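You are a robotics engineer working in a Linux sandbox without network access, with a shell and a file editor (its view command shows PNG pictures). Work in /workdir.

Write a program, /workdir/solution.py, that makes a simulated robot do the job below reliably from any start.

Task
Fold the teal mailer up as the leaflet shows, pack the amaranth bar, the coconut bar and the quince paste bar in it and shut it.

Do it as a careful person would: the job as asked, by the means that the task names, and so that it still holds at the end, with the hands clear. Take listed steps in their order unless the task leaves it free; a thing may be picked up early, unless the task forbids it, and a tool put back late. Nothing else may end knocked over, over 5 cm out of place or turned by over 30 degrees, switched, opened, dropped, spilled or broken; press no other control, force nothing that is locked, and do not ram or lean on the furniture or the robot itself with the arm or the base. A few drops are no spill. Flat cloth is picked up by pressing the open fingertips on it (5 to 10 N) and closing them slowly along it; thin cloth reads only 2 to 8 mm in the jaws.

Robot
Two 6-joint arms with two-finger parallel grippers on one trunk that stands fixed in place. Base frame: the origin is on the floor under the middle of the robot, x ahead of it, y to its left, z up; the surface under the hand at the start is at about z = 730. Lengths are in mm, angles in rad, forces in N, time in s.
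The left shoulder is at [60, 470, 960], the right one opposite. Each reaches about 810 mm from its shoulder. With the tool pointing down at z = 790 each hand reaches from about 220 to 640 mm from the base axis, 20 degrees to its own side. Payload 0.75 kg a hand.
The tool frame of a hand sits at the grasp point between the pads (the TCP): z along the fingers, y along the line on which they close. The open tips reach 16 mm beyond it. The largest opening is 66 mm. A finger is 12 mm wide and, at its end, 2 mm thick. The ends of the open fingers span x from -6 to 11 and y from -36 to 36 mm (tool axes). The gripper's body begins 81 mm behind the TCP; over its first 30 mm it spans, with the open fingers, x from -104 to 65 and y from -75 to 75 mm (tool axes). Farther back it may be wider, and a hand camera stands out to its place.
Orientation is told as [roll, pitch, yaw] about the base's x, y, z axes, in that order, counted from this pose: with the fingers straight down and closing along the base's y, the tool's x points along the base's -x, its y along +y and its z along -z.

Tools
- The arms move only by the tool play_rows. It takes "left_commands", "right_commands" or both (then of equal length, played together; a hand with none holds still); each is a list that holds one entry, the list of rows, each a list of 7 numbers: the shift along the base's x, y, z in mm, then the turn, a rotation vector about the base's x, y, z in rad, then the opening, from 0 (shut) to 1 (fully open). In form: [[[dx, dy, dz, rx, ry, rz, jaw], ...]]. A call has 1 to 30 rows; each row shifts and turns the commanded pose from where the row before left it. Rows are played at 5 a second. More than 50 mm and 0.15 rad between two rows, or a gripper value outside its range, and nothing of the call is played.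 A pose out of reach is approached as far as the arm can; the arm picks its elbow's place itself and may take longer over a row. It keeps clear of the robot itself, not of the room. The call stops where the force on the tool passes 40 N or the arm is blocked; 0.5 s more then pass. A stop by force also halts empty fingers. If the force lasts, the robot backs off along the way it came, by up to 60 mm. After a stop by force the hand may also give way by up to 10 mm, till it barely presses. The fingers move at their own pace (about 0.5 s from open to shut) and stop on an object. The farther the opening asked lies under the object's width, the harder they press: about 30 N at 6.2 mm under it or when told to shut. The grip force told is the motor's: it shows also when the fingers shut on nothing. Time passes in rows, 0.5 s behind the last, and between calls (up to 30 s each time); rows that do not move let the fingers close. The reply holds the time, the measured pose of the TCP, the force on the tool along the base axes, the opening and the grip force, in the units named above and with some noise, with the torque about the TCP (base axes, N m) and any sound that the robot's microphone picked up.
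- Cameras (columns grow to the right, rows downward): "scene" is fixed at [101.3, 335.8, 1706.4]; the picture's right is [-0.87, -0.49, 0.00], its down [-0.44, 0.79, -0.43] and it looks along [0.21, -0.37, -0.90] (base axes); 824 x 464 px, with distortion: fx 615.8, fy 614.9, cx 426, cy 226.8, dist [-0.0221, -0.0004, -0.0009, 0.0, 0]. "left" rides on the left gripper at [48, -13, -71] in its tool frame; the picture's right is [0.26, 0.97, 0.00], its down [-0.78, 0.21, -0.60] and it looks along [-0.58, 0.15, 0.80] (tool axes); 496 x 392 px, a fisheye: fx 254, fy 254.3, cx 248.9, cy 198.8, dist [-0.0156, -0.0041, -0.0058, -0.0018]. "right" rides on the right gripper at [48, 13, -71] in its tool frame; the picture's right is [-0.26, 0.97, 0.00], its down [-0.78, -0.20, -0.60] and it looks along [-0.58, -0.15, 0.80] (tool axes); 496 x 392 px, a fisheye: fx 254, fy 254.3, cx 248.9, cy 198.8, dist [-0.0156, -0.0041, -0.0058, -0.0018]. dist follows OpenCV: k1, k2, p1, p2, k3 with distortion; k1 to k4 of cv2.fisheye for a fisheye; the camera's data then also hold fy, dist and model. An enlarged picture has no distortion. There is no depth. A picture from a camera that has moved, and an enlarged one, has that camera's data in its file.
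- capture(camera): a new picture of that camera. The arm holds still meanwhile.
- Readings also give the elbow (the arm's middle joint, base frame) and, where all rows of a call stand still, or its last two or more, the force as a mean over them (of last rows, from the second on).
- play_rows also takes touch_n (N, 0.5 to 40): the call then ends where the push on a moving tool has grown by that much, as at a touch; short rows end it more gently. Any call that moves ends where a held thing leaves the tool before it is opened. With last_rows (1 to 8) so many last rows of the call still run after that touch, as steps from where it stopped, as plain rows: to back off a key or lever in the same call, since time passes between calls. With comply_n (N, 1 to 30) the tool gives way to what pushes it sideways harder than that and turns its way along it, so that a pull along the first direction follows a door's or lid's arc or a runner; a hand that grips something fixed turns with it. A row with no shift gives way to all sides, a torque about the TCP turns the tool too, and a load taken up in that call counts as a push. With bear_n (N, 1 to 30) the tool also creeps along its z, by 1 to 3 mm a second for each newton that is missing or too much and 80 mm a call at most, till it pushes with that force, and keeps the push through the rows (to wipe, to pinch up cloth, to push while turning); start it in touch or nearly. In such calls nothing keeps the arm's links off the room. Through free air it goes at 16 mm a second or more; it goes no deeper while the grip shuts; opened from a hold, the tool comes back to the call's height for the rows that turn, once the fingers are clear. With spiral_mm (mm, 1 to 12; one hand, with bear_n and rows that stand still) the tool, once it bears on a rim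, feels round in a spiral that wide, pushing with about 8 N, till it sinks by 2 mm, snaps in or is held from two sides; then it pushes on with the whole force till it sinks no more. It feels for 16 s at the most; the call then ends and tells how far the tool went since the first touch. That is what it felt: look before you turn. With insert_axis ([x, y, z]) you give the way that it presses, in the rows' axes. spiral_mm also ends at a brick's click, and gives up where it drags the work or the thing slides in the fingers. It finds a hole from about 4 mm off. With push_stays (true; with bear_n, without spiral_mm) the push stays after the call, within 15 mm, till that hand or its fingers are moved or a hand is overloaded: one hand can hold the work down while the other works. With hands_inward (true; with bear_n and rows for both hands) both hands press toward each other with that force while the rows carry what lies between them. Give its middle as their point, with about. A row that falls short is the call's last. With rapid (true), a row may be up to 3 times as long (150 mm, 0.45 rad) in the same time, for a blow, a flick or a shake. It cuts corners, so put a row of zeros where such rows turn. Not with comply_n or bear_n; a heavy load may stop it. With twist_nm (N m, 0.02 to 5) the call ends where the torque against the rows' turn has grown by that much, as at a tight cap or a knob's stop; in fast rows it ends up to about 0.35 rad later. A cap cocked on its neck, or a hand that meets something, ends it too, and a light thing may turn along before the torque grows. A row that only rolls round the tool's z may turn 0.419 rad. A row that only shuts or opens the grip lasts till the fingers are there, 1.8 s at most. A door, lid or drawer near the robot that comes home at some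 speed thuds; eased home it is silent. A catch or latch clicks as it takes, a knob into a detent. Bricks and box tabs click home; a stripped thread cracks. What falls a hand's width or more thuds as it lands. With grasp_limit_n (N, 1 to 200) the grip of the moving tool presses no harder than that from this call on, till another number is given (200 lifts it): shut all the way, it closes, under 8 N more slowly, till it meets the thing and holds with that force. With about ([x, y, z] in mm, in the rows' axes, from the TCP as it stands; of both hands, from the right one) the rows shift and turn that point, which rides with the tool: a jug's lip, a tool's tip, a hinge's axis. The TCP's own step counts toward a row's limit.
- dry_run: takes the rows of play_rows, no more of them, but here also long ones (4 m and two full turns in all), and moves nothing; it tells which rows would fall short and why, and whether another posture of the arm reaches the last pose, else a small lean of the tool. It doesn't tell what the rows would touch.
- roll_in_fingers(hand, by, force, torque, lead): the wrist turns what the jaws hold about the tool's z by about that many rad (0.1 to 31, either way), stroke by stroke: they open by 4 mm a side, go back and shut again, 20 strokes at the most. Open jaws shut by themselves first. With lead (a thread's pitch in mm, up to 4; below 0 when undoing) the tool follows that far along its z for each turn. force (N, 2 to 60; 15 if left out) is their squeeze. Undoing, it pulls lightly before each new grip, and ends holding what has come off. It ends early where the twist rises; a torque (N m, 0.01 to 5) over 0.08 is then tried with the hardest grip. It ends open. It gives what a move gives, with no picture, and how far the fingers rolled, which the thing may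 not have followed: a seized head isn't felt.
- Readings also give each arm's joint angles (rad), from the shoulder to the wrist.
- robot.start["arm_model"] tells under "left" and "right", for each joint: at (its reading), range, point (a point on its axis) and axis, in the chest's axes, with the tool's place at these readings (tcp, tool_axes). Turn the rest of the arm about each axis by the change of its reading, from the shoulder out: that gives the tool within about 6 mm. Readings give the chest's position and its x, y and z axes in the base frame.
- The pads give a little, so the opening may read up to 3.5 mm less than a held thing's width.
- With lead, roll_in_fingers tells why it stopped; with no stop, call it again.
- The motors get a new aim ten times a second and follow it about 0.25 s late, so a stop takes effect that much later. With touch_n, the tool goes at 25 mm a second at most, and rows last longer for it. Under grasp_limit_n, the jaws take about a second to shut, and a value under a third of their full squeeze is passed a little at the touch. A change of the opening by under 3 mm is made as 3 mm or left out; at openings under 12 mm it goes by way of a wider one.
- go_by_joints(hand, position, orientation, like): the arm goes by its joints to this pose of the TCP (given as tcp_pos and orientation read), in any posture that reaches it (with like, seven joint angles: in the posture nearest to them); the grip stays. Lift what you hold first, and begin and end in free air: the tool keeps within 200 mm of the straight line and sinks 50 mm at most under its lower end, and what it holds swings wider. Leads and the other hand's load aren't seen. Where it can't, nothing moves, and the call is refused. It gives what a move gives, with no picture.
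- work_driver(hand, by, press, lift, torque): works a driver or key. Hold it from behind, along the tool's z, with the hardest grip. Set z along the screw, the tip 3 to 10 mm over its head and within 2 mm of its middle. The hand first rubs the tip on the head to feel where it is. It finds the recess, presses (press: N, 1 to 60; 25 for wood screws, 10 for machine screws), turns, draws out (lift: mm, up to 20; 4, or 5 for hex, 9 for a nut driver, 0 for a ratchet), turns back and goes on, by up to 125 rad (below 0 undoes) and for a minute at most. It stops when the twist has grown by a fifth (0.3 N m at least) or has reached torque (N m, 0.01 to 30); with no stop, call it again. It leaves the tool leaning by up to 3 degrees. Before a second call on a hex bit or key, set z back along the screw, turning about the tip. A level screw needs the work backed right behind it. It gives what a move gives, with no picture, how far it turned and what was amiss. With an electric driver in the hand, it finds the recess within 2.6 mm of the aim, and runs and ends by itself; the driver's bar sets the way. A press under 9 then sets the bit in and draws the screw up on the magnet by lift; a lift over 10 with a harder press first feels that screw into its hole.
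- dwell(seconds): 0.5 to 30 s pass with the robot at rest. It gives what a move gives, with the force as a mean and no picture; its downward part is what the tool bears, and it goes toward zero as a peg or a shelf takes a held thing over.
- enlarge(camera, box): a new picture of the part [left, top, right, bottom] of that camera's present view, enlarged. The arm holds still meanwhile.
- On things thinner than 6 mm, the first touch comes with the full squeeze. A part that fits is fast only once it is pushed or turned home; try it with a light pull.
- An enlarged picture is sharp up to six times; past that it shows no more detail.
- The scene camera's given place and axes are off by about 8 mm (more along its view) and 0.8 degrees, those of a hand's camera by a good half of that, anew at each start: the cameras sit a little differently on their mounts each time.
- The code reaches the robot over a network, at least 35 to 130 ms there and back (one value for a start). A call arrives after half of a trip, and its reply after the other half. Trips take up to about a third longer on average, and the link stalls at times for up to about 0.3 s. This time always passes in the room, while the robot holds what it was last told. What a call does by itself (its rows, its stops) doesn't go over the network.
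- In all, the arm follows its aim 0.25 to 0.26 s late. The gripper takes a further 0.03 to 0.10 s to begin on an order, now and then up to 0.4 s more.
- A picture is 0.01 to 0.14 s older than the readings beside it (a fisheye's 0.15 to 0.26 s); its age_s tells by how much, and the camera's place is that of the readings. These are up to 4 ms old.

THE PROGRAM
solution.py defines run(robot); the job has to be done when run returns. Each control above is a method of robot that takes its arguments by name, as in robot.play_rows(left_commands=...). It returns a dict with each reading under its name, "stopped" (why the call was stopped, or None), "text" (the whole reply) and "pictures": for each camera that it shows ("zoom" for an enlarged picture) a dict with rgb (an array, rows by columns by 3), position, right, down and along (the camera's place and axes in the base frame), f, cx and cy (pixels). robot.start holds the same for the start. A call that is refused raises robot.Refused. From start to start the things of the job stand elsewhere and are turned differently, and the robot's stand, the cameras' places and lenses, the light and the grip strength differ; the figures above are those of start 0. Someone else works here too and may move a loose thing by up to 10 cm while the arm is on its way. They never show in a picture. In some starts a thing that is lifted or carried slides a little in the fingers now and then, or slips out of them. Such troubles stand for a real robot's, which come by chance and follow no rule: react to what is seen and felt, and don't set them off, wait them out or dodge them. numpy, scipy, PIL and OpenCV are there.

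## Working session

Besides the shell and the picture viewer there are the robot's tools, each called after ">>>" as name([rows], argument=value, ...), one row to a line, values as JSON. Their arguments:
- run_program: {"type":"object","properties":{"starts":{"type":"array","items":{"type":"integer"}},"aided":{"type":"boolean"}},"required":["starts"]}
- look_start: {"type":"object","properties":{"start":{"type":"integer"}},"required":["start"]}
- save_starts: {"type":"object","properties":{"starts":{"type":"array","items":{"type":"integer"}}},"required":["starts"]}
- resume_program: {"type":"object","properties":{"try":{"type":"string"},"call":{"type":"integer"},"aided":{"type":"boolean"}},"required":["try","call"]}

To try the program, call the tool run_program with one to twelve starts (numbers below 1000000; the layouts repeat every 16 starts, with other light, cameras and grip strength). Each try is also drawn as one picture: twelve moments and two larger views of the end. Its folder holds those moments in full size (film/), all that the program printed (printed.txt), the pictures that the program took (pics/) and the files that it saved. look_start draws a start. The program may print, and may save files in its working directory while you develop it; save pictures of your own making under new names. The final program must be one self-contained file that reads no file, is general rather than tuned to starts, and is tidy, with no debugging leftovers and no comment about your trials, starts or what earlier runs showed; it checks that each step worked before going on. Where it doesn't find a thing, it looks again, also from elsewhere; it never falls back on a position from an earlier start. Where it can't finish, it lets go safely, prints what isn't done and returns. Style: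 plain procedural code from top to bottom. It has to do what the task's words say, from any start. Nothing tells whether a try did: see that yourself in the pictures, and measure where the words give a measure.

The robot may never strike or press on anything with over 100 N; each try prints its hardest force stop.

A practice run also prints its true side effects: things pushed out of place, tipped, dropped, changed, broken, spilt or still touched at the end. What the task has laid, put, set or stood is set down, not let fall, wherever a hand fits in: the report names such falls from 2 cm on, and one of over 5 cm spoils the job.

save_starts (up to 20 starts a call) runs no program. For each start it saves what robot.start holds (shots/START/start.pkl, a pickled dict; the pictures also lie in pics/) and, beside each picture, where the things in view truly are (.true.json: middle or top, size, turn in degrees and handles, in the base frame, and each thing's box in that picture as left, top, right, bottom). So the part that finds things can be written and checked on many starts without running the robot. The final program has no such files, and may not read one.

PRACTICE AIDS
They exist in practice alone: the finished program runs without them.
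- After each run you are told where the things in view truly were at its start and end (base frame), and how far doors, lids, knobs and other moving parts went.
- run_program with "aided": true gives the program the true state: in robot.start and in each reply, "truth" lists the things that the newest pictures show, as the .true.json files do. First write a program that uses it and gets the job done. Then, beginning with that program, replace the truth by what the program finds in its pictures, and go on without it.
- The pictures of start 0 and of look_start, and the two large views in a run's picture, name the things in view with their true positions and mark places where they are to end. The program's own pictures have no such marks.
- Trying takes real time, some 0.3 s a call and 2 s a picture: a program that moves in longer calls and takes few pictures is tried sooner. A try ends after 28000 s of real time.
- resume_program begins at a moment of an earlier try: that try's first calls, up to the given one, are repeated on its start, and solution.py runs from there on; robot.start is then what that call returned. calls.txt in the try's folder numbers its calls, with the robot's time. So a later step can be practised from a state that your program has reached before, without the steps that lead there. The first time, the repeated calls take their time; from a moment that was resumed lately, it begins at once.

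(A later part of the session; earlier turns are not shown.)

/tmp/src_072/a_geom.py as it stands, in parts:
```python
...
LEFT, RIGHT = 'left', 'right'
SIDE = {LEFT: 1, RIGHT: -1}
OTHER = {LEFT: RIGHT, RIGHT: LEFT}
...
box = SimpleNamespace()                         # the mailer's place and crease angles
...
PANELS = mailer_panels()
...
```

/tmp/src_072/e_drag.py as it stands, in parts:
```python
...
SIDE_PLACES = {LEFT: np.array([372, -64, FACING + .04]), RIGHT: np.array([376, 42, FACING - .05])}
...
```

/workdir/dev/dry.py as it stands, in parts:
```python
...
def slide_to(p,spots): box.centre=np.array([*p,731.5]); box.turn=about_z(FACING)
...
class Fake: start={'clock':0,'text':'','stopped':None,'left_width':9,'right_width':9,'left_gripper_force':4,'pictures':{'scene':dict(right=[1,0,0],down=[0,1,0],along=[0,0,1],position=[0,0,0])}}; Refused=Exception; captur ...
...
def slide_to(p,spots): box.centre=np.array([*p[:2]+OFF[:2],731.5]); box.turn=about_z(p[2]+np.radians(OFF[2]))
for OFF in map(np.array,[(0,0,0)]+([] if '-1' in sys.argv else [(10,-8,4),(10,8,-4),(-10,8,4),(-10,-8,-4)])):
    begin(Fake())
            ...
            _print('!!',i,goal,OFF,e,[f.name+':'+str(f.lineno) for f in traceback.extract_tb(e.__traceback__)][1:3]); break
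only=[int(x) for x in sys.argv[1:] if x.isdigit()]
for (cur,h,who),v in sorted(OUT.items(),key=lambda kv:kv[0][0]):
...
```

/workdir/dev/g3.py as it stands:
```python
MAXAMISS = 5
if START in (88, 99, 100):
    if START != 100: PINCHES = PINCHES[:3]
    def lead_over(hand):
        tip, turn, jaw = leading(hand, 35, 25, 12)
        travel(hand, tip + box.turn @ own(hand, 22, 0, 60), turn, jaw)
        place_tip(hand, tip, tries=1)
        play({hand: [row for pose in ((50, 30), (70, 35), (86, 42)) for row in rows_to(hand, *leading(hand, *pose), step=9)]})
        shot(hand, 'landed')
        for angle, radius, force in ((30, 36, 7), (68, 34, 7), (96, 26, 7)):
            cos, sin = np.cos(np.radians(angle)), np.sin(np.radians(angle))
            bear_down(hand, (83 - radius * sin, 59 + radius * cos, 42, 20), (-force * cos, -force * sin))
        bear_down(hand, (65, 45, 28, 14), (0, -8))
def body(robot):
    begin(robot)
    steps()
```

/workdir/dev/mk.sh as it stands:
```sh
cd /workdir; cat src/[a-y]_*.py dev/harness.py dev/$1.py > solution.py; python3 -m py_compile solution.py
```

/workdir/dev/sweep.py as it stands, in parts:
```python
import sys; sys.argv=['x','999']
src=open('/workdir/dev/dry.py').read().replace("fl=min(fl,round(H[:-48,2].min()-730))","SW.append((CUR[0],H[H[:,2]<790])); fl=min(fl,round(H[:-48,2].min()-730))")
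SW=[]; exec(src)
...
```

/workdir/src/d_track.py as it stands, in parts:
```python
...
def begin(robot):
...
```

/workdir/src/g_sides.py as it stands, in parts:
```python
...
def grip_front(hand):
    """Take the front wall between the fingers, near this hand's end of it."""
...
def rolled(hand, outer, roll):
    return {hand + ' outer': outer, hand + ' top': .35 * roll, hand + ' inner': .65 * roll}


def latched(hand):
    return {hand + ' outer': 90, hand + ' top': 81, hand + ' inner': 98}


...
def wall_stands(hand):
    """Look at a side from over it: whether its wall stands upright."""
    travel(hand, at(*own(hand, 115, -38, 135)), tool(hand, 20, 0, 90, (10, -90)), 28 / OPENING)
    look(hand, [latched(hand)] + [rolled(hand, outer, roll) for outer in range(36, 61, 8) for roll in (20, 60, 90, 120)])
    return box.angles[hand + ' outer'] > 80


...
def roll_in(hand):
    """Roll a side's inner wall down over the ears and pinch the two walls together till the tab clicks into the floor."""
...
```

```bash
cd /workdir; sed -i 's/if START in (88, 99, 100):/if START == 88:/; s/    if START != 100: PINCHES/    PINCHES/' dev/g3.py; sh dev/mk.sh g1; S=17 python3 dev/dry.py | grep '!!'; cat > /tmp/pu.py <<'EOF'
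import sys; sys.argv=['x','-1']
s=open('/workdir/dev/dry.py').read()
exec(s[:s.index('for OFF in map')])
for OFF in map(np.array,[(0,0,0),(10,-8,4),(10,8,-4),(-10,8,4),(-10,-8,-4)]):
  for hand in SIDE:
    begin(Fake()); CUR=(12,'x'); slide_to(SIDE_PLACES[hand],0)
    box.angles={'front':87,'back':86,'tuck':80,**{n:88 for n in PANELS if 'ear' in n},**(latched(LEFT) if hand==RIGHT else rolled(RIGHT,0,0)),**rolled(hand,48,120)}
    grip_front(OTHER[hand]); wall_stands(hand); roll_in(hand)
sys.argv=['x','12']
exec(s[s.index('only=[int'):])
EOF
python3 /tmp/pu.py | grep -v grip_front | cut -c1-190
```

```text
12 r L1253 travel body (99, '') fing (82, 'tuck') hand 99 low 99 plat 69 q2 0.08 q5 0.60 q46 1.4
12 r L1254 travel body (35, 'rail/tuck') fing (27, 'front') hand 99 low 99 plat 44 q2 0.34 q5 0.45 q46 1.4
12 r L1256 place_tip>move body (26, 'rail/tuck') fing (14, 'right front ear') hand 99 low 65 plat 44 q2 0.49 q5 0.41 q46 1.5
12 l L1382 travel body (91, 'rail/tuck') fing (65, 'left wing') hand 99 low 99 plat 84 q2 0.38 q5 0.62 q46 2.4
12 l L1432 prop_up>travel body (84, 'rail/tuck') fing (59, 'tuck') hand 99 low 99 plat 81 q2 0.37 q5 0.47 q46 2.5
12 l L1432 prop_up>place_tip>move body (37, 'rail/tuck') fing (1, 'left inner') hand 99 low 99 plat 17 q2 0.57 q5 0.35 q46 2.6
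12 l L1432 prop_up>move body (27, 'cube/tuck') fing (-3, 'left inner') hand 60 low 99 plat 17 q2 0.66 q5 0.36 q46 2.6
12 l L1432 prop_up>bear_down body (30, 'cube/left wing') fing (-4, 'left inner') hand 61 low 99 plat 18 q2 0.71 q5 0.47 q46 2.4
12 l L1434 bear_down body (24, 'cube/tuck') fing (-2, 'left inner') hand 40 low 99 plat 15 q2 0.92 q5 0.66 q46 2.2
12 l L1435  body (27, 'wrist/tuck') fing (-4, 'left inner') hand 41 low 99 plat 13 q2 0.91 q5 0.94 q46 2.0
12 l L1438 move body (28, 'wrist/tuck') fing (-4, 'left inner') hand 44 low 99 plat 14 q2 0.88 q5 0.93 q46 2.0
12 l L1442 move body (28, 'wrist/tuck') fing (-6, 'left inner') hand 45 low 99 plat 14 q2 0.88 q5 0.93 q46 2.0
12 l L1445 move body (28, 'wrist/tuck') fing (-6, 'left inner') hand 45 low 99 plat 14 q2 0.88 q5 0.93 q46 2.0
12 l L1449 move body (16, 'cube/tuck') fing (8, 'left inner') hand 40 low 99 plat 14 q2 0.85 q5 0.95 q46 2.1
12 l L1253 travel body (99, '') fing (81, 'tuck') hand 99 low 99 plat 74 q2 0.12 q5 0.59 q46 1.5
12 l L1254 travel body (35, 'rail/tuck') fing (23, 'left top') hand 99 low 99 plat 49 q2 0.38 q5 0.45 q46 1.4
12 l L1256 place_tip>move body (26, 'rail/tuck') fing (8, 'left top') hand 99 low 65 plat 49 q2 0.52 q5 0.40 q46 1.4
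12 r L1382 travel body (92, 'rail/tuck') fing (64, 'right wing') hand 99 low 99 plat 86 q2 0.33 q5 0.59 q46 2.4
12 r L1432 prop_up>travel body (84, 'rail/tuck') fing (59, 'tuck') hand 99 low 99 plat 81 q2 0.33 q5 0.44 q46 2.6
12 r L1432 prop_up>place_tip>move body (37, 'rail/tuck') fing (0, 'right inner') hand 99 low 99 plat 17 q2 0.54 q5 0.32 q46 2.7
12 r L1432 prop_up>move body (27, 'cube/tuck') fing (-3, 'right inner') hand 60 low 99 plat 17 q2 0.62 q5 0.32 q46 2.6
12 r L1432 prop_up>bear_down body (30, 'cube/right wing') fing (-2, 'right inner') hand 61 low 99 plat 19 q2 0.66 q5 0.43 q46 2.5
12 r L1434 bear_down body (24, 'cube/tuck') fing (-1, 'right inner') hand 40 low 99 plat 18 q2 0.86 q5 0.62 q46 2.2
12 r L1435  body (27, 'wrist/tuck') fing (-3, 'right inner') hand 41 low 99 plat 15 q2 0.85 q5 0.88 q46 2.0
12 r L1438 move body (28, 'wrist/tuck') fing (-4, 'right inner') hand 44 low 99 plat 16 q2 0.83 q5 0.88 q46 2.0
12 r L1442 move body (28, 'wrist/tuck') fing (-6, 'right inner') hand 45 low 99 plat 17 q2 0.82 q5 0.88 q46 2.0
12 r L1445 move body (28, 'wrist/tuck') fing (-6, 'right inner') hand 45 low 99 plat 17 q2 0.82 q5 0.88 q46 2.0
12 r L1449 move body (16, 'cube/tuck') fing (8, 'front') hand 40 low 99 plat 15 q2 0.80 q5 0.90 q46 2.1
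```

```bash
cd /workdir; sh dev/mk.sh g3
```

```text
(no output)
```

>>> run_program(starts=[100,64,8,88,97,16,23,24,27,29,32,34], aided=true)

```text
start 100: the program ran to its end; ended at 1225 s after 619 calls; force stops 0; side effects: gift box left roll is still touched; picture: runs/073_start100/film.png
truly, at the start (base frame, mm): teal mailer middle [347.0, -99.0, 731.0], turned -66.0 degrees; amaranth bar middle [437.0, 149.0, 738.0], turned -96.0 degrees; teal mailer inside top [350.0, -97.0, 733.0], turned -66.0 degrees; coconut bar middle [350.0, 193.0, 738.0], turned 164.0 degrees; quince paste bar middle [604.0, 192.0, 738.0], turned -162.0 degrees; teal mailer left inner wall middle [275.0, 64.0, 731.0], turned to -0.0 degrees (shut 90.0, open 0.0); teal mailer left wall top middle [288.0, 35.0, 731.0], turned to -0.0 degrees (shut 90.0, open 0.0); teal mailer left back ear middle [378.0, 27.0, 731.0], turned to 0.0 degrees (shut 90.0, open 0.0); teal mailer left outer wall middle [301.0, 5.0, 731.0], turned to -0.0 degrees (shut 90.0, open 0.0); teal mailer left lid wing middle [456.0, 52.0, 731.0], turned to 0.0 degrees (shut 90.0, open 0.0); teal mailer front wall middle [273.0, -131.0, 731.0], turned to 0.0 degrees (shut 90.0, open 0.0); teal mailer left front ear middle [233.0, -37.0, 731.0], turned to -0.0 degrees (shut 90.0, open 0.0); teal mailer back wall middle [421.0, -66.0, 731.0], turned to -0.0 degrees (shut 90.0, open 0.0); teal mailer right front ear middle [315.0, -224.0, 731.0], turned to -0.0 degrees (shut 90.0, open 0.0); teal mailer lid middle [493.0, -34.0, 731.0], turned to -0.0 degrees (shut 90.0, open 0.0); teal mailer right outer wall middle [393.0, -202.0, 731.0], turned to -0.0 degrees (shut 90.0, open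 0.0)
truly, at the end (base frame, mm): teal mailer middle [342.0, 301.0, 871.0], turned -90.0 degrees; amaranth bar middle [344.0, 270.0, 852.0], turned -90.0 degrees; coconut bar middle [339.0, 286.0, 848.0], turned 91.0 degrees; quince paste bar middle [343.0, 254.0, 851.0], turned 90.0 degrees; teal mailer left wall top middle [342.0, 261.0, 963.0], turned to 78.6 degrees (shut 90.0, open 0.0); teal mailer left outer wall middle [342.0, 291.0, 959.0], turned to 89.6 degrees (shut 90.0, open 0.0); teal mailer left inner wall middle [342.0, 288.0, 953.0], turned to 100.6 degrees (shut 90.0, open 0.0); teal mailer left lid wing middle [343.0, 282.0, 947.0], turned to 95.5 degrees (shut 90.0, open 0.0); teal mailer left back ear middle [370.0, 293.0, 955.0], turned to 89.5 degrees (shut 90.0, open 0.0); teal mailer left front ear middle [313.0, 292.0, 956.0], turned to 89.4 degrees (shut 90.0, open 0.0); teal mailer lid middle [342.0, 246.0, 884.0], turned to 91.1 degrees (shut 90.0, open 0.0); teal mailer back wall middle [393.0, 272.0, 878.0], turned to 91.2 degrees (shut 90.0, open 0.0); teal mailer tuck flap middle [293.0, 273.0, 878.0], turned to 88.5 degrees (shut 90.0, open 0.0); teal mailer front wall middle [290.0, 273.0, 878.0], turned to 89.2 degrees (shut 90.0, open 0.0); teal mailer right lid wing middle [343.0, 250.0, 809.0], turned to 88.9 degrees (shut 90.0, open 0.0); teal mailer right inner wall middle [342.0, 253.0, 804.0], turned to 97.6 degrees (shut 90.0, open 0.0)
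truly, parts that move: teal mailer left inner wall turns from 90 (shut) to 0 (open) degrees: -0 at the start, -0 to 109.3 on the way, 100.6 at the end; teal mailer left wall top turns from 90 (shut) to 0 (open) degrees: -0 at the start, -0.1 to 95.2 on the way, 78.6 at the end; teal mailer left back ear turns from 90 (shut) to 0 (open) degrees: 0 at the start, -7.4 to 153.2 on the way, 89.5 at the end; teal mailer left outer wall turns from 90 (shut) to 0 (open) degrees: -0 at the start, -0 to 90.7 on the way, 89.6 at the end; teal mailer left lid wing turns from 90 (shut) to 0 (open) degrees: 0 at the start, 0 to 160.3 on the way, 95.5 at the end; teal mailer front wall turns from 90 (shut) to 0 (open) degrees: 0 at the start, 0 to 140 on the way, 89.2 at the end; teal mailer left front ear turns from 90 (shut) to 0 (open) degrees: -0 at the start, -10.8 to 146.3 on the way, 89.4 at the end; teal mailer back wall turns from 90 (shut) to 0 (open) degrees: -0 at the start, -0 to 94.2 on the way, 91.2 at the end

start 64: the program ran to its end; ended at 1232 s after 630 calls; force stops 0; side effects: gift box left roll is still touched; picture: runs/073_start64/film.png
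truly, at the start (base frame, mm): teal mailer middle [243.0, -29.0, 731.0], turned -93.0 degrees; amaranth bar middle [468.0, 235.0, 738.0], turned 36.0 degrees; teal mailer inside top [247.0, -29.0, 733.0], turned -93.0 degrees; coconut bar middle [345.0, 233.0, 738.0], turned -76.0 degrees; quince paste bar middle [437.0, 145.0, 738.0], turned -8.0 degrees; teal mailer back wall middle [324.0, -34.0, 731.0], turned to -0.0 degrees (shut 90.0, open 0.0); teal mailer left inner wall middle [253.0, 148.0, 731.0], turned to -0.0 degrees (shut 90.0, open 0.0); teal mailer left back ear middle [328.0, 69.0, 731.0], turned to 0.0 degrees (shut 90.0, open 0.0); teal mailer left wall top middle [251.0, 116.0, 731.0], turned to -0.0 degrees (shut 90.0, open 0.0); teal mailer lid middle [404.0, -38.0, 731.0], turned to -0.0 degrees (shut 90.0, open 0.0); teal mailer right back ear middle [317.0, -136.0, 731.0], turned to 0.0 degrees (shut 90.0, open 0.0); teal mailer left outer wall middle [249.0, 84.0, 731.0], turned to -0.0 degrees (shut 90.0, open 0.0); teal mailer right outer wall middle [237.0, -142.0, 731.0], turned to -0.0 degrees (shut 90.0, open 0.0); teal mailer front wall middle [163.0, -25.0, 731.0], turned to -0.0 degrees (shut 90.0, open 0.0); teal mailer left lid wing middle [409.0, 55.0, 731.0], turned to 0.0 degrees (shut 90.0, open 0.0); teal mailer right lid wing middle [399.0, -131.0, 731.0], turned to 0.0 degrees (shut 90.0, open 0.0)
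truly, at the end (base frame, mm): teal mailer middle [344.0, 307.0, 869.0], turned -91.0 degrees; amaranth bar middle [346.0, 260.0, 855.0], turned -91.0 degrees; coconut bar middle [346.0, 291.0, 846.0], turned -91.0 degrees; quince paste bar middle [345.0, 274.0, 846.0], turned -91.0 degrees; teal mailer left wall top middle [346.0, 270.0, 962.0], turned to 80.0 degrees (shut 90.0, open 0.0); teal mailer left outer wall middle [345.0, 300.0, 958.0], turned to 89.6 degrees (shut 90.0, open 0.0); teal mailer left lid wing middle [346.0, 291.0, 946.0], turned to 94.5 degrees (shut 90.0, open 0.0); teal mailer left inner wall middle [345.0, 296.0, 951.0], turned to 99.2 degrees (shut 90.0, open 0.0); teal mailer left back ear middle [374.0, 301.0, 954.0], turned to 89.5 degrees (shut 90.0, open 0.0); teal mailer left front ear middle [316.0, 300.0, 954.0], turned to 89.4 degrees (shut 90.0, open 0.0); teal mailer lid middle [345.0, 252.0, 884.0], turned to 91.0 degrees (shut 90.0, open 0.0); teal mailer back wall middle [396.0, 279.0, 877.0], turned to 91.1 degrees (shut 90.0, open 0.0); teal mailer tuck flap middle [296.0, 278.0, 877.0], turned to 88.5 degrees (shut 90.0, open 0.0); teal mailer front wall middle [293.0, 278.0, 877.0], turned to 89.3 degrees (shut 90.0, open 0.0); teal mailer right lid wing middle [345.0, 254.0, 809.0], turned to 88.9 degrees (shut 90.0, open 0.0); teal mailer right inner wall middle [344.0, 257.0, 803.0], turned to 95.7 degrees (shut 90.0, open 0.0)
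truly, parts that move: teal mailer back wall turns from 90 (shut) to 0 (open) degrees: -0 at the start, -0 to 94.2 on the way, 91.1 at the end; teal mailer left inner wall turns from 90 (shut) to 0 (open) degrees: -0 at the start, -0 to 109.1 on the way, 99.2 at the end; teal mailer left back ear turns from 90 (shut) to 0 (open) degrees: 0 at the start, -7.4 to 153.4 on the way, 89.5 at the end; teal mailer left wall top turns from 90 (shut) to 0 (open) degrees: -0 at the start, -0.1 to 95.2 on the way, 80 at the end; teal mailer lid turns from 90 (shut) to 0 (open) degrees: -0 at the start, -81 to 91.4 on the way, 91 at the end; teal mailer right back ear turns from 90 (shut) to 0 (open) degrees: 0 at the start, -1.1 to 145.5 on the way, 89.4 at the end; teal mailer left outer wall turns from 90 (shut) to 0 (open) degrees: -0 at the start, -0 to 90.8 on the way, 89.6 at the end; teal mailer right outer wall turns from 90 (shut) to 0 (open) degrees: -0 at the start, -0 to 90.5 on the way, 89.6 at the end

start 8: the program ran to its end; ended at 1575 s after 792 calls; force stops 0; side effects: none; picture: runs/073_start8/film.png
truly, at the start (base frame, mm): teal mailer middle [353.0, -95.0, 731.0], turned -106.0 degrees; amaranth bar middle [435.0, 161.0, 738.0], turned -10.0 degrees; teal mailer inside top [357.0, -96.0, 733.0], turned -106.0 degrees; coconut bar middle [302.0, 189.0, 738.0], turned 3.0 degrees; quince paste bar middle [572.0, 83.0, 738.0], turned -107.0 degrees; teal mailer back wall middle [432.0, -117.0, 731.0], turned to -0.0 degrees (shut 90.0, open 0.0); teal mailer right back ear middle [402.0, -215.0, 731.0], turned to 0.0 degrees (shut 90.0, open 0.0); teal mailer left back ear middle [458.0, -18.0, 731.0], turned to 0.0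 degrees (shut 90.0, open 0.0); teal mailer lid middle [508.0, -138.0, 731.0], turned to -0.0 degrees (shut 90.0, open 0.0); teal mailer right outer wall middle [323.0, -204.0, 731.0], turned to -0.0 degrees (shut 90.0, open 0.0); teal mailer left outer wall middle [384.0, 14.0, 731.0], turned to -0.0 degrees (shut 90.0, open 0.0); teal mailer front wall middle [276.0, -74.0, 731.0], turned to 0.0 degrees (shut 90.0, open 0.0); teal mailer right lid wing middle [483.0, -229.0, 731.0], turned to 0.0 degrees (shut 90.0, open 0.0); teal mailer left lid wing middle [533.0, -48.0, 731.0], turned to 0.0 degrees (shut 90.0, open 0.0); teal mailer right wall top middle [314.0, -236.0, 731.0], turned to -0.0 degrees (shut 90.0, open 0.0); teal mailer left wall top middle [393.0, 45.0, 731.0], turned to -0.0 degrees (shut 90.0, open 0.0)
truly, at the end (base frame, mm): teal mailer middle [375.0, -33.0, 731.0], turned -89.0 degrees; amaranth bar middle [374.0, -38.0, 757.0], turned -89.0 degrees; teal mailer inside top [379.0, -33.0, 733.0], turned -89.0 degrees; coconut bar middle [374.0, -41.0, 773.0], turned -89.0 degrees; quince paste bar middle [372.0, -38.0, 741.0], turned -89.0 degrees; folded t-shirt middle [383.0, -435.0, 761.0], turned -89.0 degrees; folded t-shirt middle [375.0, -443.0, 740.0], turned -91.0 degrees; teal mailer right wall top middle [376.0, -113.0, 791.0], turned to 84.7 degrees (shut 90.0, open 0.0); teal mailer left wall top middle [374.0, 47.0, 790.0], turned to 91.3 degrees (shut 90.0, open 0.0); teal mailer right outer wall middle [376.0, -116.0, 761.0], turned to 89.5 degrees (shut 90.0, open 0.0); teal mailer right front ear middle [347.0, -113.0, 760.0], turned to 89.4 degrees (shut 90.0, open 0.0); teal mailer right inner wall middle [376.0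, -109.0, 762.0], turned to 94.5 degrees (shut 90.0, open 0.0); teal mailer right lid wing middle [377.0, -102.0, 767.0], turned to 96.8 degrees (shut 90.0, open 0.0); teal mailer right back ear middle [405.0, -113.0, 759.0], turned to 89.5 degrees (shut 90.0, open 0.0); teal mailer left outer wall middle [374.0, 51.0, 761.0], turned to 89.5 degrees (shut 90.0, open 0.0); teal mailer left front ear middle [345.0, 47.0, 760.0], turned to 89.4 degrees (shut 90.0, open 0.0)
truly, parts that move: teal mailer back wall turns from 90 (shut) to 0 (open) degrees: -0 at the start, -0 to 94.2 on the way, 91.2 at the end; teal mailer right back ear turns from 90 (shut) to 0 (open) degrees: 0 at the start, -1.1 to 147.3 on the way, 89.5 at the end; teal mailer left back ear turns from 90 (shut) to 0 (open) degrees: 0 at the start, -7.9 to 152.1 on the way, 89.4 at the end; teal mailer lid turns from 90 (shut) to 0 (open) degrees: -0 at the start, -79.3 to 91.4 on the way, 91.3 at the end; teal mailer right outer wall turns from 90 (shut) to 0 (open) degrees: -0 at the start, -0 to 90.5 on the way, 89.5 at the end; teal mailer left outer wall turns from 90 (shut) to 0 (open) degrees: -0 at the start, -0 to 90.5 on the way, 89.5 at the end; teal mailer front wall turns from 90 (shut) to 0 (open) degrees: 0 at the start, 0 to 139.3 on the way, 89.2 at the end; teal mailer right lid wing turns from 90 (shut) to 0 (open) degrees: 0 at the start, 0 to 163.2 on the way, 96.8 at the end
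roll the right side over: the right inner wall does not give
roll the right side over: the right inner wall does not give
roll the right side over: the right inner wall does not give
pack the third bar: the coconut bar is no longer where it was seen
pack the third bar: the coconut bar is no longer where it was seen

start 88: the program ran to its end; ended at 1395 s after 711 calls; force stops 0; side effects: gift box front is still touched; gift box right inner is still touched; picture: runs/073_start88/film.png
truly, at the start (base frame, mm): teal mailer middle [353.0, -95.0, 731.0], turned -106.0 degrees; amaranth bar middle [435.0, 161.0, 738.0], turned -10.0 degrees; teal mailer inside top [357.0, -96.0, 733.0], turned -106.0 degrees; coconut bar middle [302.0, 189.0, 738.0], turned 3.0 degrees; quince paste bar middle [572.0, 83.0, 738.0], turned -107.0 degrees; teal mailer front wall middle [276.0, -74.0, 731.0], turned to 0.0 degrees (shut 90.0, open 0.0); teal mailer left inner wall middle [401.0, 76.0, 731.0], turned to -0.0 degrees (shut 90.0, open 0.0); teal mailer left front ear middle [304.0, 25.0, 731.0], turned to -0.0 degrees (shut 90.0, open 0.0); teal mailer right front ear middle [249.0, -173.0, 731.0], turned to -0.0 degrees (shut 90.0, open 0.0); teal mailer left wall top middle [393.0, 45.0, 731.0], turned to -0.0 degrees (shut 90.0, open 0.0); teal mailer left outer wall middle [384.0, 14.0, 731.0], turned to -0.0 degrees (shut 90.0, open 0.0); teal mailer right outer wall middle [323.0, -204.0, 731.0], turned to -0.0 degrees (shut 90.0, open 0.0); teal mailer back wall middle [432.0, -117.0, 731.0], turned to -0.0 degrees (shut 90.0, open 0.0); teal mailer right wall top middle [314.0, -236.0, 731.0], turned to -0.0 degrees (shut 90.0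, open 0.0); teal mailer left back ear middle [458.0, -18.0, 731.0], turned to 0.0 degrees (shut 90.0, open 0.0); teal mailer right back ear middle [403.0, -215.0, 731.0], turned to 0.0 degrees (shut 90.0, open 0.0)
truly, at the end (base frame, mm): teal mailer middle [369.0, 44.0, 731.0], turned -93.0 degrees; amaranth bar middle [617.0, 203.0, 738.0], turned 0.0 degrees; teal mailer inside top [373.0, 44.0, 733.0], turned -93.0 degrees; coconut bar middle [428.0, 205.0, 738.0], turned 0.0 degrees; quince paste bar middle [522.0, 182.0, 738.0], turned -92.0 degrees; teal mailer right inner wall middle [364.0, -54.0, 787.0], turned to 107.5 degrees (shut 90.0, open 0.0); teal mailer right front ear middle [333.0, -32.0, 762.0], turned to 96.3 degrees (shut 90.0, open 0.0); teal mailer front wall middle [315.0, 47.0, 761.0], turned to 84.3 degrees (shut 90.0, open 0.0); teal mailer left front ear middle [341.0, 128.0, 762.0], turned to 83.5 degrees (shut 90.0, open 0.0); teal mailer right wall top middle [363.0, -81.0, 778.0], turned to 13.9 degrees (shut 90.0, open 0.0); teal mailer right outer wall middle [364.0, -59.0, 753.0], turned to 47.5 degrees (shut 90.0, open 0.0); teal mailer right back ear middle [407.0, -31.0, 765.0], turned to 108.5 degrees (shut 90.0, open 0.0); teal mailer left inner wall middle [374.0, 139.0, 789.0], turned to 76.3 degrees (shut 90.0, open 0.0); teal mailer left outer wall middle [374.0, 147.0, 753.0], turned to 47.7 degrees (shut 90.0, open 0.0); teal mailer left wall top middle [375.0, 167.0, 779.0], turned to 42.2 degrees (shut 90.0, open 0.0); teal mailer left back ear middle [414.0, 122.0, 766.0], turned to 90.5 degrees (shut 90.0, open 0.0)
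truly, parts that move: teal mailer front wall turns from 90 (shut) to 0 (open) degrees: 0 at the start, 0 to 140.3 on the way, 84.3 at the end; teal mailer left inner wall turns from 90 (shut) to 0 (open) degrees: -0 at the start, -0 to 137.3 on the way, 76.3 at the end; teal mailer left front ear turns from 90 (shut) to 0 (open) degrees: -0 at the start, -11.4 to 140.4 on the way, 83.5 at the end; teal mailer right front ear turns from 90 (shut) to 0 (open) degrees: -0 at the start, -11.4 to 146.5 on the way, 96.3 at the end; teal mailer left wall top turns from 90 (shut) to 0 (open) degrees: -0 at the start, -0.1 to 79.2 on the way, 42.2 at the end; teal mailer left outer wall turns from 90 (shut) to 0 (open) degrees: -0 at the start, -0 to 90.5 on the way, 47.7 at the end; teal mailer right outer wall turns from 90 (shut) to 0 (open) degrees: -0 at the start, -0 to 90.4 on the way, 47.5 at the end; teal mailer back wall turns from 90 (shut) to 0 (open) degrees: -0 at the start, -0 to 94.2 on the way, 68.5 at the end
roll the left side over: the left wall has sprung open
roll the right side over: the right inner wall does not give
roll the right side over: the right inner wall does not give
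roll the right side over: the right inner wall does not give
roll the right side over: the right inner wall does not give
roll the right side over: the right inner wall does not give

start 97: the program ran to its end; ended at 1252 s after 639 calls; force stops 0; side effects: none; picture: runs/073_start97/film.png
truly, at the start (base frame, mm): teal mailer middle [412.0, -172.0, 731.0], turned -144.0 degrees; amaranth bar middle [414.0, 87.0, 738.0], turned -7.0 degrees; teal mailer inside top [414.0, -175.0, 733.0], turned -144.0 degrees; coconut bar middle [298.0, 120.0, 738.0], turned 11.0 degrees; quince paste bar middle [559.0, 105.0, 738.0], turned -37.0 degrees; teal mailer front wall middle [365.0, -106.0, 731.0], turned to 0.0 degrees (shut 90.0, open 0.0); teal mailer right outer wall middle [320.0, -238.0, 731.0], turned to -0.0 degrees (shut 90.0, open 0.0); teal mailer right front ear middle [282.0, -167.0, 731.0], turned to -0.0 degrees (shut 90.0, open 0.0); teal mailer back wall middle [459.0, -238.0, 731.0], turned to -0.0 degrees (shut 90.0, open 0.0); teal mailer right wall top middle [294.0, -257.0, 731.0], turned to -0.0 degrees (shut 90.0, open 0.0); teal mailer right back ear middle [375.0, -296.0, 731.0], turned to 0.0 degrees (shut 90.0, open 0.0); teal mailer right inner wall middle [268.0, -276.0, 731.0], turned to -0.0 degrees (shut 90.0, open 0.0); teal mailer left outer wall middle [504.0, -106.0, 731.0], turned to -0.0 degrees (shut 90.0, open 0.0); teal mailer left front ear middle [448.0, -47.0, 731.0], turned to -0.0 degrees (shut 90.0, open 0.0); teal mailer left back ear middle [542.0, -176.0, 731.0], turned to 0.0 degrees (shut 90.0, open 0.0); teal mailer lid middle [506.0, -302.0, 731.0], turned to -0.0 degrees (shut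 90.0, open 0.0)
truly, at the end (base frame, mm): teal mailer middle [383.0, -37.0, 731.0], turned -88.0 degrees; amaranth bar middle [380.0, -41.0, 757.0], turned -89.0 degrees; teal mailer inside top [387.0, -37.0, 733.0], turned -88.0 degrees; coconut bar middle [378.0, -41.0, 741.0], turned -89.0 degrees; quince paste bar middle [382.0, -45.0, 773.0], turned -89.0 degrees; folded t-shirt middle [383.0, -485.0, 761.0], turned -89.0 degrees; teal mailer right wall top middle [385.0, -117.0, 791.0], turned to 80.7 degrees (shut 90.0, open 0.0); teal mailer left wall top middle [380.0, 43.0, 790.0], turned to 92.3 degrees (shut 90.0, open 0.0); folded t-shirt middle [375.0, -493.0, 740.0], turned -91.0 degrees; teal mailer right outer wall middle [385.0, -121.0, 761.0], turned to 89.6 degrees (shut 90.0, open 0.0); teal mailer right front ear middle [356.0, -118.0, 760.0], turned to 89.4 degrees (shut 90.0, open 0.0); teal mailer right inner wall middle [385.0, -113.0, 763.0], turned to 98.5 degrees (shut 90.0, open 0.0); teal mailer right lid wing middle [386.0, -106.0, 767.0], turned to 98.5 degrees (shut 90.0, open 0.0); teal mailer right back ear middle [414.0, -116.0, 759.0], turned to 89.5 degrees (shut 90.0, open 0.0); teal mailer left outer wall middle [380.0, 46.0, 761.0], turned to 89.5 degrees (shut 90.0, open 0.0); teal mailer left front ear middle [351.0, 42.0, 760.0], turned to 89.4 degrees (shut 90.0, open 0.0)
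truly, parts that move: teal mailer front wall turns from 90 (shut) to 0 (open) degrees: 0 at the start, 0 to 139.3 on the way, 89.2 at the end; teal mailer right outer wall turns from 90 (shut) to 0 (open) degrees: -0 at the start, -0 to 90.5 on the way, 89.6 at the end; teal mailer right front ear turns from 90 (shut) to 0 (open) degrees: -0 at the start, -9.3 to 150.3 on the way, 89.4 at the end; teal mailer back wall turns from 90 (shut) to 0 (open) degrees: -0 at the start, -0 to 94.2 on the way, 91.2 at the end; teal mailer right wall top turns from 90 (shut) to 0 (open) degrees: -0 at the start, -0.1 to 99.8 on the way, 80.7 at the end; teal mailer right back ear turns from 90 (shut) to 0 (open) degrees: 0 at the start, -1.2 to 151.2 on the way, 89.5 at the end; teal mailer right inner wall turns from 90 (shut) to 0 (open) degrees: -0 at the start, -0 to 108.7 on the way, 98.5 at the end; teal mailer left outer wall turns from 90 (shut) to 0 (open) degrees: -0 at the start, -0 to 90.8 on the way, 89.5 at the end
make room on the table: the amaranth bar has been moved

start 16: the program ran to its end; ended at 1180 s after 609 calls; force stops 0; side effects: none; picture: runs/073_start16/film.png
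truly, at the start (base frame, mm): teal mailer middle [243.0, -29.0, 731.0], turned -93.0 degrees; amaranth bar middle [468.0, 235.0, 738.0], turned 36.0 degrees; teal mailer inside top [247.0, -29.0, 733.0], turned -93.0 degrees; coconut bar middle [345.0, 233.0, 738.0], turned -76.0 degrees; quince paste bar middle [437.0, 146.0, 738.0], turned -8.0 degrees; teal mailer back wall middle [324.0, -33.0, 731.0], turned to -0.0 degrees (shut 90.0, open 0.0); teal mailer right back ear middle [317.0, -136.0, 731.0], turned to 0.0 degrees (shut 90.0, open 0.0); teal mailer right outer wall middle [237.0, -142.0, 731.0], turned to -0.0 degrees (shut 90.0, open 0.0); teal mailer lid middle [404.0, -38.0, 731.0], turned to -0.0 degrees (shut 90.0, open 0.0); teal mailer right lid wing middle [399.0, -131.0, 731.0], turned to 0.0 degrees (shut 90.0, open 0.0); teal mailer right wall top middle [236.0, -175.0, 731.0], turned to -0.0 degrees (shut 90.0, open 0.0); teal mailer left back ear middle [328.0, 69.0, 731.0], turned to 0.0 degrees (shut 90.0, open 0.0); teal mailer front wall middle [163.0, -25.0, 731.0], turned to -0.0 degrees (shut 90.0, open 0.0); teal mailer left outer wall middle [249.0, 84.0, 731.0], turned to -0.0 degrees (shut 90.0, open 0.0); teal mailer right front ear middle [158.0, -127.0, 731.0], turned to -0.0 degrees (shut 90.0, open 0.0); teal mailer right inner wall middle [234.0, -207.0, 731.0], turned to -0.0 degrees (shut 90.0, open 0.0)
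truly, at the end (base frame, mm): teal mailer middle [385.0, -29.0, 731.0], turned -89.0 degrees; amaranth bar middle [387.0, -33.0, 773.0], turned -89.0 degrees; teal mailer inside top [389.0, -29.0, 733.0], turned -89.0 degrees; coconut bar middle [383.0, -35.0, 741.0], turned -89.0 degrees; quince paste bar middle [384.0, -33.0, 757.0], turned -88.0 degrees; folded t-shirt middle [333.0, -385.0, 761.0], turned -89.0 degrees; folded t-shirt middle [325.0, -393.0, 740.0], turned -91.0 degrees; teal mailer right wall top middle [387.0, -109.0, 791.0], turned to 83.3 degrees (shut 90.0, open 0.0); teal mailer left wall top middle [383.0, 51.0, 791.0], turned to 86.7 degrees (shut 90.0, open 0.0); teal mailer right outer wall middle [387.0, -112.0, 761.0], turned to 89.6 degrees (shut 90.0, open 0.0); teal mailer right front ear middle [358.0, -110.0, 760.0], turned to 89.4 degrees (shut 90.0, open 0.0); teal mailer right inner wall middle [387.0, -105.0, 763.0], turned to 95.9 degrees (shut 90.0, open 0.0); teal mailer right lid wing middle [388.0, -99.0, 767.0], turned to 94.4 degrees (shut 90.0, open 0.0); teal mailer left outer wall middle [383.0, 55.0, 761.0], turned to 89.5 degrees (shut 90.0, open 0.0); teal mailer right back ear middle [416.0, -108.0, 759.0], turned to 89.5 degrees (shut 90.0, open 0.0); teal mailer left front ear middle [354.0, 51.0, 760.0], turned to 89.4 degrees (shut 90.0, open 0.0)
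truly, parts that move: teal mailer back wall turns from 90 (shut) to 0 (open) degrees: -0 at the start, -0 to 94.4 on the way, 91.2 at the end; teal mailer right back ear turns from 90 (shut) to 0 (open) degrees: 0 at the start, -1.1 to 147.5 on the way, 89.5 at the end; teal mailer right outer wall turns from 90 (shut) to 0 (open) degrees: -0 at the start, -0 to 90.5 on the way, 89.6 at the end; teal mailer lid turns from 90 (shut) to 0 (open) degrees: -0 at the start, -83.1 to 91.4 on the way, 91.3 at the end; teal mailer right lid wing turns from 90 (shut) to 0 (open) degrees: 0 at the start, 0 to 164.2 on the way, 94.4 at the end; teal mailer right wall top turns from 90 (shut) to 0 (open) degrees: -0 at the start, -0.7 to 98.6 on the way, 83.3 at the end; teal mailer left back ear turns from 90 (shut) to 0 (open) degrees: 0 at the start, -8.6 to 154.8 on the way, 89.5 at the end; teal mailer front wall turns from 90 (shut) to 0 (open) degrees: -0 at the start, -0 to 139.2 on the way, 89.2 at the end

start 23: the program ran to its end; ended at 1186 s after 611 calls; force stops 0; side effects: gift box left roll is still touched; picture: runs/073_start23/film.png
truly, at the start (base frame, mm): teal mailer middle [331.0, -114.0, 731.0], turned -60.0 degrees; amaranth bar middle [432.0, 159.0, 738.0], turned -179.0 degrees; teal mailer inside top [334.0, -112.0, 733.0], turned -60.0 degrees; coconut bar middle [312.0, 124.0, 738.0], turned -46.0 degrees; quince paste bar middle [577.0, 141.0, 738.0], turned -154.0 degrees; teal mailer left lid wing middle [423.0, 47.0, 731.0], turned to 0.0 degrees (shut 90.0, open 0.0); teal mailer back wall middle [401.0, -73.0, 731.0], turned to -0.0 degrees (shut 90.0, open 0.0); teal mailer front wall middle [261.0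, -155.0, 731.0], turned to 0.0 degrees (shut 90.0, open 0.0); teal mailer left outer wall middle [274.0, -16.0, 731.0], turned to -0.0 degrees (shut 90.0, open 0.0); teal mailer left back ear middle [348.0, 14.0, 731.0], turned to 0.0 degrees (shut 90.0, open 0.0); teal mailer right outer wall middle [388.0, -212.0, 731.0], turned to -0.0 degrees (shut 90.0, open 0.0); teal mailer left front ear middle [211.0, -66.0, 731.0], turned to -0.0 degrees (shut 90.0, open 0.0); teal mailer right back ear middle [451.0, -163.0, 731.0], turned to 0.0 degrees (shut 90.0, open 0.0); teal mailer left wall top middle [258.0, 12.0, 731.0], turned to -0.0 degrees (shut 90.0, open 0.0); teal mailer right front ear middle [313.0, -243.0, 731.0], turned to -0.0 degrees (shut 90.0, open 0.0); teal mailer left inner wall middle [241.0, 40.0, 731.0], turned to -0.0 degrees (shut 90.0, open 0.0)
truly, at the end (base frame, mm): teal mailer middle [346.0, 294.0, 870.0], turned -93.0 degrees; amaranth bar middle [343.0, 247.0, 855.0], turned 87.0 degrees; coconut bar middle [341.0, 263.0, 851.0], turned -93.0 degrees; quince paste bar middle [343.0, 277.0, 842.0], turned 86.0 degrees; teal mailer left wall top middle [346.0, 255.0, 962.0], turned to 78.5 degrees (shut 90.0, open 0.0); teal mailer left outer wall middle [347.0, 285.0, 958.0], turned to 89.6 degrees (shut 90.0, open 0.0); teal mailer left lid wing middle [347.0, 276.0, 947.0], turned to 95.2 degrees (shut 90.0, open 0.0); teal mailer left inner wall middle [346.0, 281.0, 952.0], turned to 100.6 degrees (shut 90.0, open 0.0); teal mailer left back ear middle [375.0, 286.0, 954.0], turned to 89.5 degrees (shut 90.0, open 0.0); teal mailer left front ear middle [317.0, 286.0, 955.0], turned to 89.4 degrees (shut 90.0, open 0.0);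 teal mailer lid middle [345.0, 238.0, 884.0], turned to 90.8 degrees (shut 90.0, open 0.0); teal mailer back wall middle [396.0, 264.0, 877.0], turned to 91.1 degrees (shut 90.0, open 0.0); teal mailer tuck flap middle [297.0, 266.0, 878.0], turned to 88.8 degrees (shut 90.0, open 0.0); teal mailer front wall middle [294.0, 267.0, 878.0], turned to 89.3 degrees (shut 90.0, open 0.0); teal mailer right lid wing middle [345.0, 242.0, 808.0], turned to 88.2 degrees (shut 90.0, open 0.0); teal mailer right inner wall middle [344.0, 246.0, 803.0], turned to 94.6 degrees (shut 90.0, open 0.0)
truly, parts that move: teal mailer left lid wing turns from 90 (shut) to 0 (open) degrees: 0 at the start, 0 to 159.1 on the way, 95.2 at the end; teal mailer back wall turns from 90 (shut) to 0 (open) degrees: -0 at the start, -0 to 94.1 on the way, 91.1 at the end; teal mailer front wall turns from 90 (shut) to 0 (open) degrees: 0 at the start, 0 to 139.9 on the way, 89.3 at the end; teal mailer left outer wall turns from 90 (shut) to 0 (open) degrees: -0 at the start, -0 to 90.6 on the way, 89.6 at the end; teal mailer left back ear turns from 90 (shut) to 0 (open) degrees: 0 at the start, -7.9 to 154.5 on the way, 89.5 at the end; teal mailer right outer wall turns from 90 (shut) to 0 (open) degrees: -0 at the start, -0 to 90.5 on the way, 89.5 at the end; teal mailer left front ear turns from 90 (shut) to 0 (open) degrees: -0 at the start, -10.5 to 143 on the way, 89.4 at the end; teal mailer right back ear turns from 90 (shut) to 0 (open) degrees: 0 at the start, -1.1 to 144.5 on the way, 89.4 at the end

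start 24: the program ran to its end; ended at 1306 s after 668 calls; force stops 0; side effects: none; picture: runs/073_start24/film.png
truly, at the start (base frame, mm): teal mailer middle [353.0, -95.0, 731.0], turned -106.0 degrees; amaranth bar middle [435.0, 161.0, 738.0], turned -10.0 degrees; teal mailer inside top [357.0, -96.0, 733.0], turned -106.0 degrees; coconut bar middle [302.0, 189.0, 738.0], turned 3.0 degrees; quince paste bar middle [572.0, 83.0, 738.0], turned -107.0 degrees; teal mailer front wall middle [276.0, -74.0, 731.0], turned to 0.0 degrees (shut 90.0, open 0.0); teal mailer back wall middle [432.0, -117.0, 731.0], turned to -0.0 degrees (shut 90.0, open 0.0); teal mailer left outer wall middle [384.0, 14.0, 731.0], turned to -0.0 degrees (shut 90.0, open 0.0); teal mailer right outer wall middle [323.0, -204.0, 731.0], turned to -0.0 degrees (shut 90.0, open 0.0); teal mailer left front ear middle [304.0, 25.0, 731.0], turned to -0.0 degrees (shut 90.0, open 0.0); teal mailer right front ear middle [249.0, -173.0, 731.0], turned to -0.0 degrees (shut 90.0, open 0.0); teal mailer left back ear middle [458.0, -18.0, 731.0], turned to 0.0 degrees (shut 90.0, open 0.0); teal mailer right back ear middle [402.0, -215.0, 731.0], turned to 0.0 degrees (shut 90.0, open 0.0); teal mailer left wall top middle [393.0, 45.0, 731.0], turned to -0.0 degrees (shut 90.0, open 0.0); teal mailer right wall top middle [314.0, -236.0, 731.0], turned to -0.0 degrees (shut 90.0, open 0.0); teal mailer lid middle [508.0, -138.0, 731.0], turned to -0.0 degrees (shut 90.0, open 0.0)
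truly, at the end (base frame, mm): teal mailer middle [377.0, -33.0, 731.0], turned -90.0 degrees; amaranth bar middle [374.0, -43.0, 741.0], turned -90.0 degrees; teal mailer inside top [381.0, -33.0, 733.0], turned -90.0 degrees; coconut bar middle [375.0, -43.0, 773.0], turned -90.0 degrees; quince paste bar middle [376.0, -42.0, 757.0], turned -89.0 degrees; folded t-shirt middle [383.0, -435.0, 761.0], turned -89.0 degrees; folded t-shirt middle [375.0, -443.0, 740.0], turned -91.0 degrees; teal mailer right wall top middle [377.0, -113.0, 791.0], turned to 80.5 degrees (shut 90.0, open 0.0); teal mailer left wall top middle [377.0, 47.0, 790.0], turned to 92.8 degrees (shut 90.0, open 0.0); teal mailer right outer wall middle [377.0, -117.0, 761.0], turned to 89.6 degrees (shut 90.0, open 0.0); teal mailer right front ear middle [348.0, -113.0, 760.0], turned to 89.4 degrees (shut 90.0, open 0.0); teal mailer right inner wall middle [377.0, -110.0, 763.0], turned to 98.7 degrees (shut 90.0, open 0.0); teal mailer right lid wing middle [378.0, -103.0, 767.0], turned to 96.3 degrees (shut 90.0, open 0.0); teal mailer right back ear middle [406.0, -113.0, 759.0], turned to 89.5 degrees (shut 90.0, open 0.0); teal mailer left outer wall middle [377.0, 50.0, 761.0], turned to 89.5 degrees (shut 90.0, open 0.0); teal mailer left front ear middle [348.0, 47.0, 760.0], turned to 89.4 degrees (shut 90.0, open 0.0)
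truly, parts that move: teal mailer front wall turns from 90 (shut) to 0 (open) degrees: 0 at the start, 0 to 139.5 on the way, 89.2 at the end; teal mailer back wall turns from 90 (shut) to 0 (open) degrees: -0 at the start, -0 to 94.3 on the way, 91.2 at the end; teal mailer left outer wall turns from 90 (shut) to 0 (open) degrees: -0 at the start, -0 to 90.6 on the way, 89.5 at the end; teal mailer right outer wall turns from 90 (shut) to 0 (open) degrees: -0 at the start, -0 to 90.5 on the way, 89.6 at the end; teal mailer left front ear turns from 90 (shut) to 0 (open) degrees: -0 at the start, -9.6 to 144.3 on the way, 89.4 at the end; teal mailer right front ear turns from 90 (shut) to 0 (open) degrees: -0 at the start, -9.6 to 146.3 on the way, 89.4 at the end; teal mailer left back ear turns from 90 (shut) to 0 (open) degrees: 0 at the start, -7.3 to 154.6 on the way, 89.5 at the end; teal mailer right back ear turns from 90 (shut) to 0 (open) degrees: 0 at the start, -1.1 to 147.6 on the way, 89.5 at the end
make room on the table: the quince paste bar is not in the fingers

start 27: the program ran to its end; ended at 1218 s after 638 calls; force stops 0; side effects: none; picture: runs/073_start27/film.png
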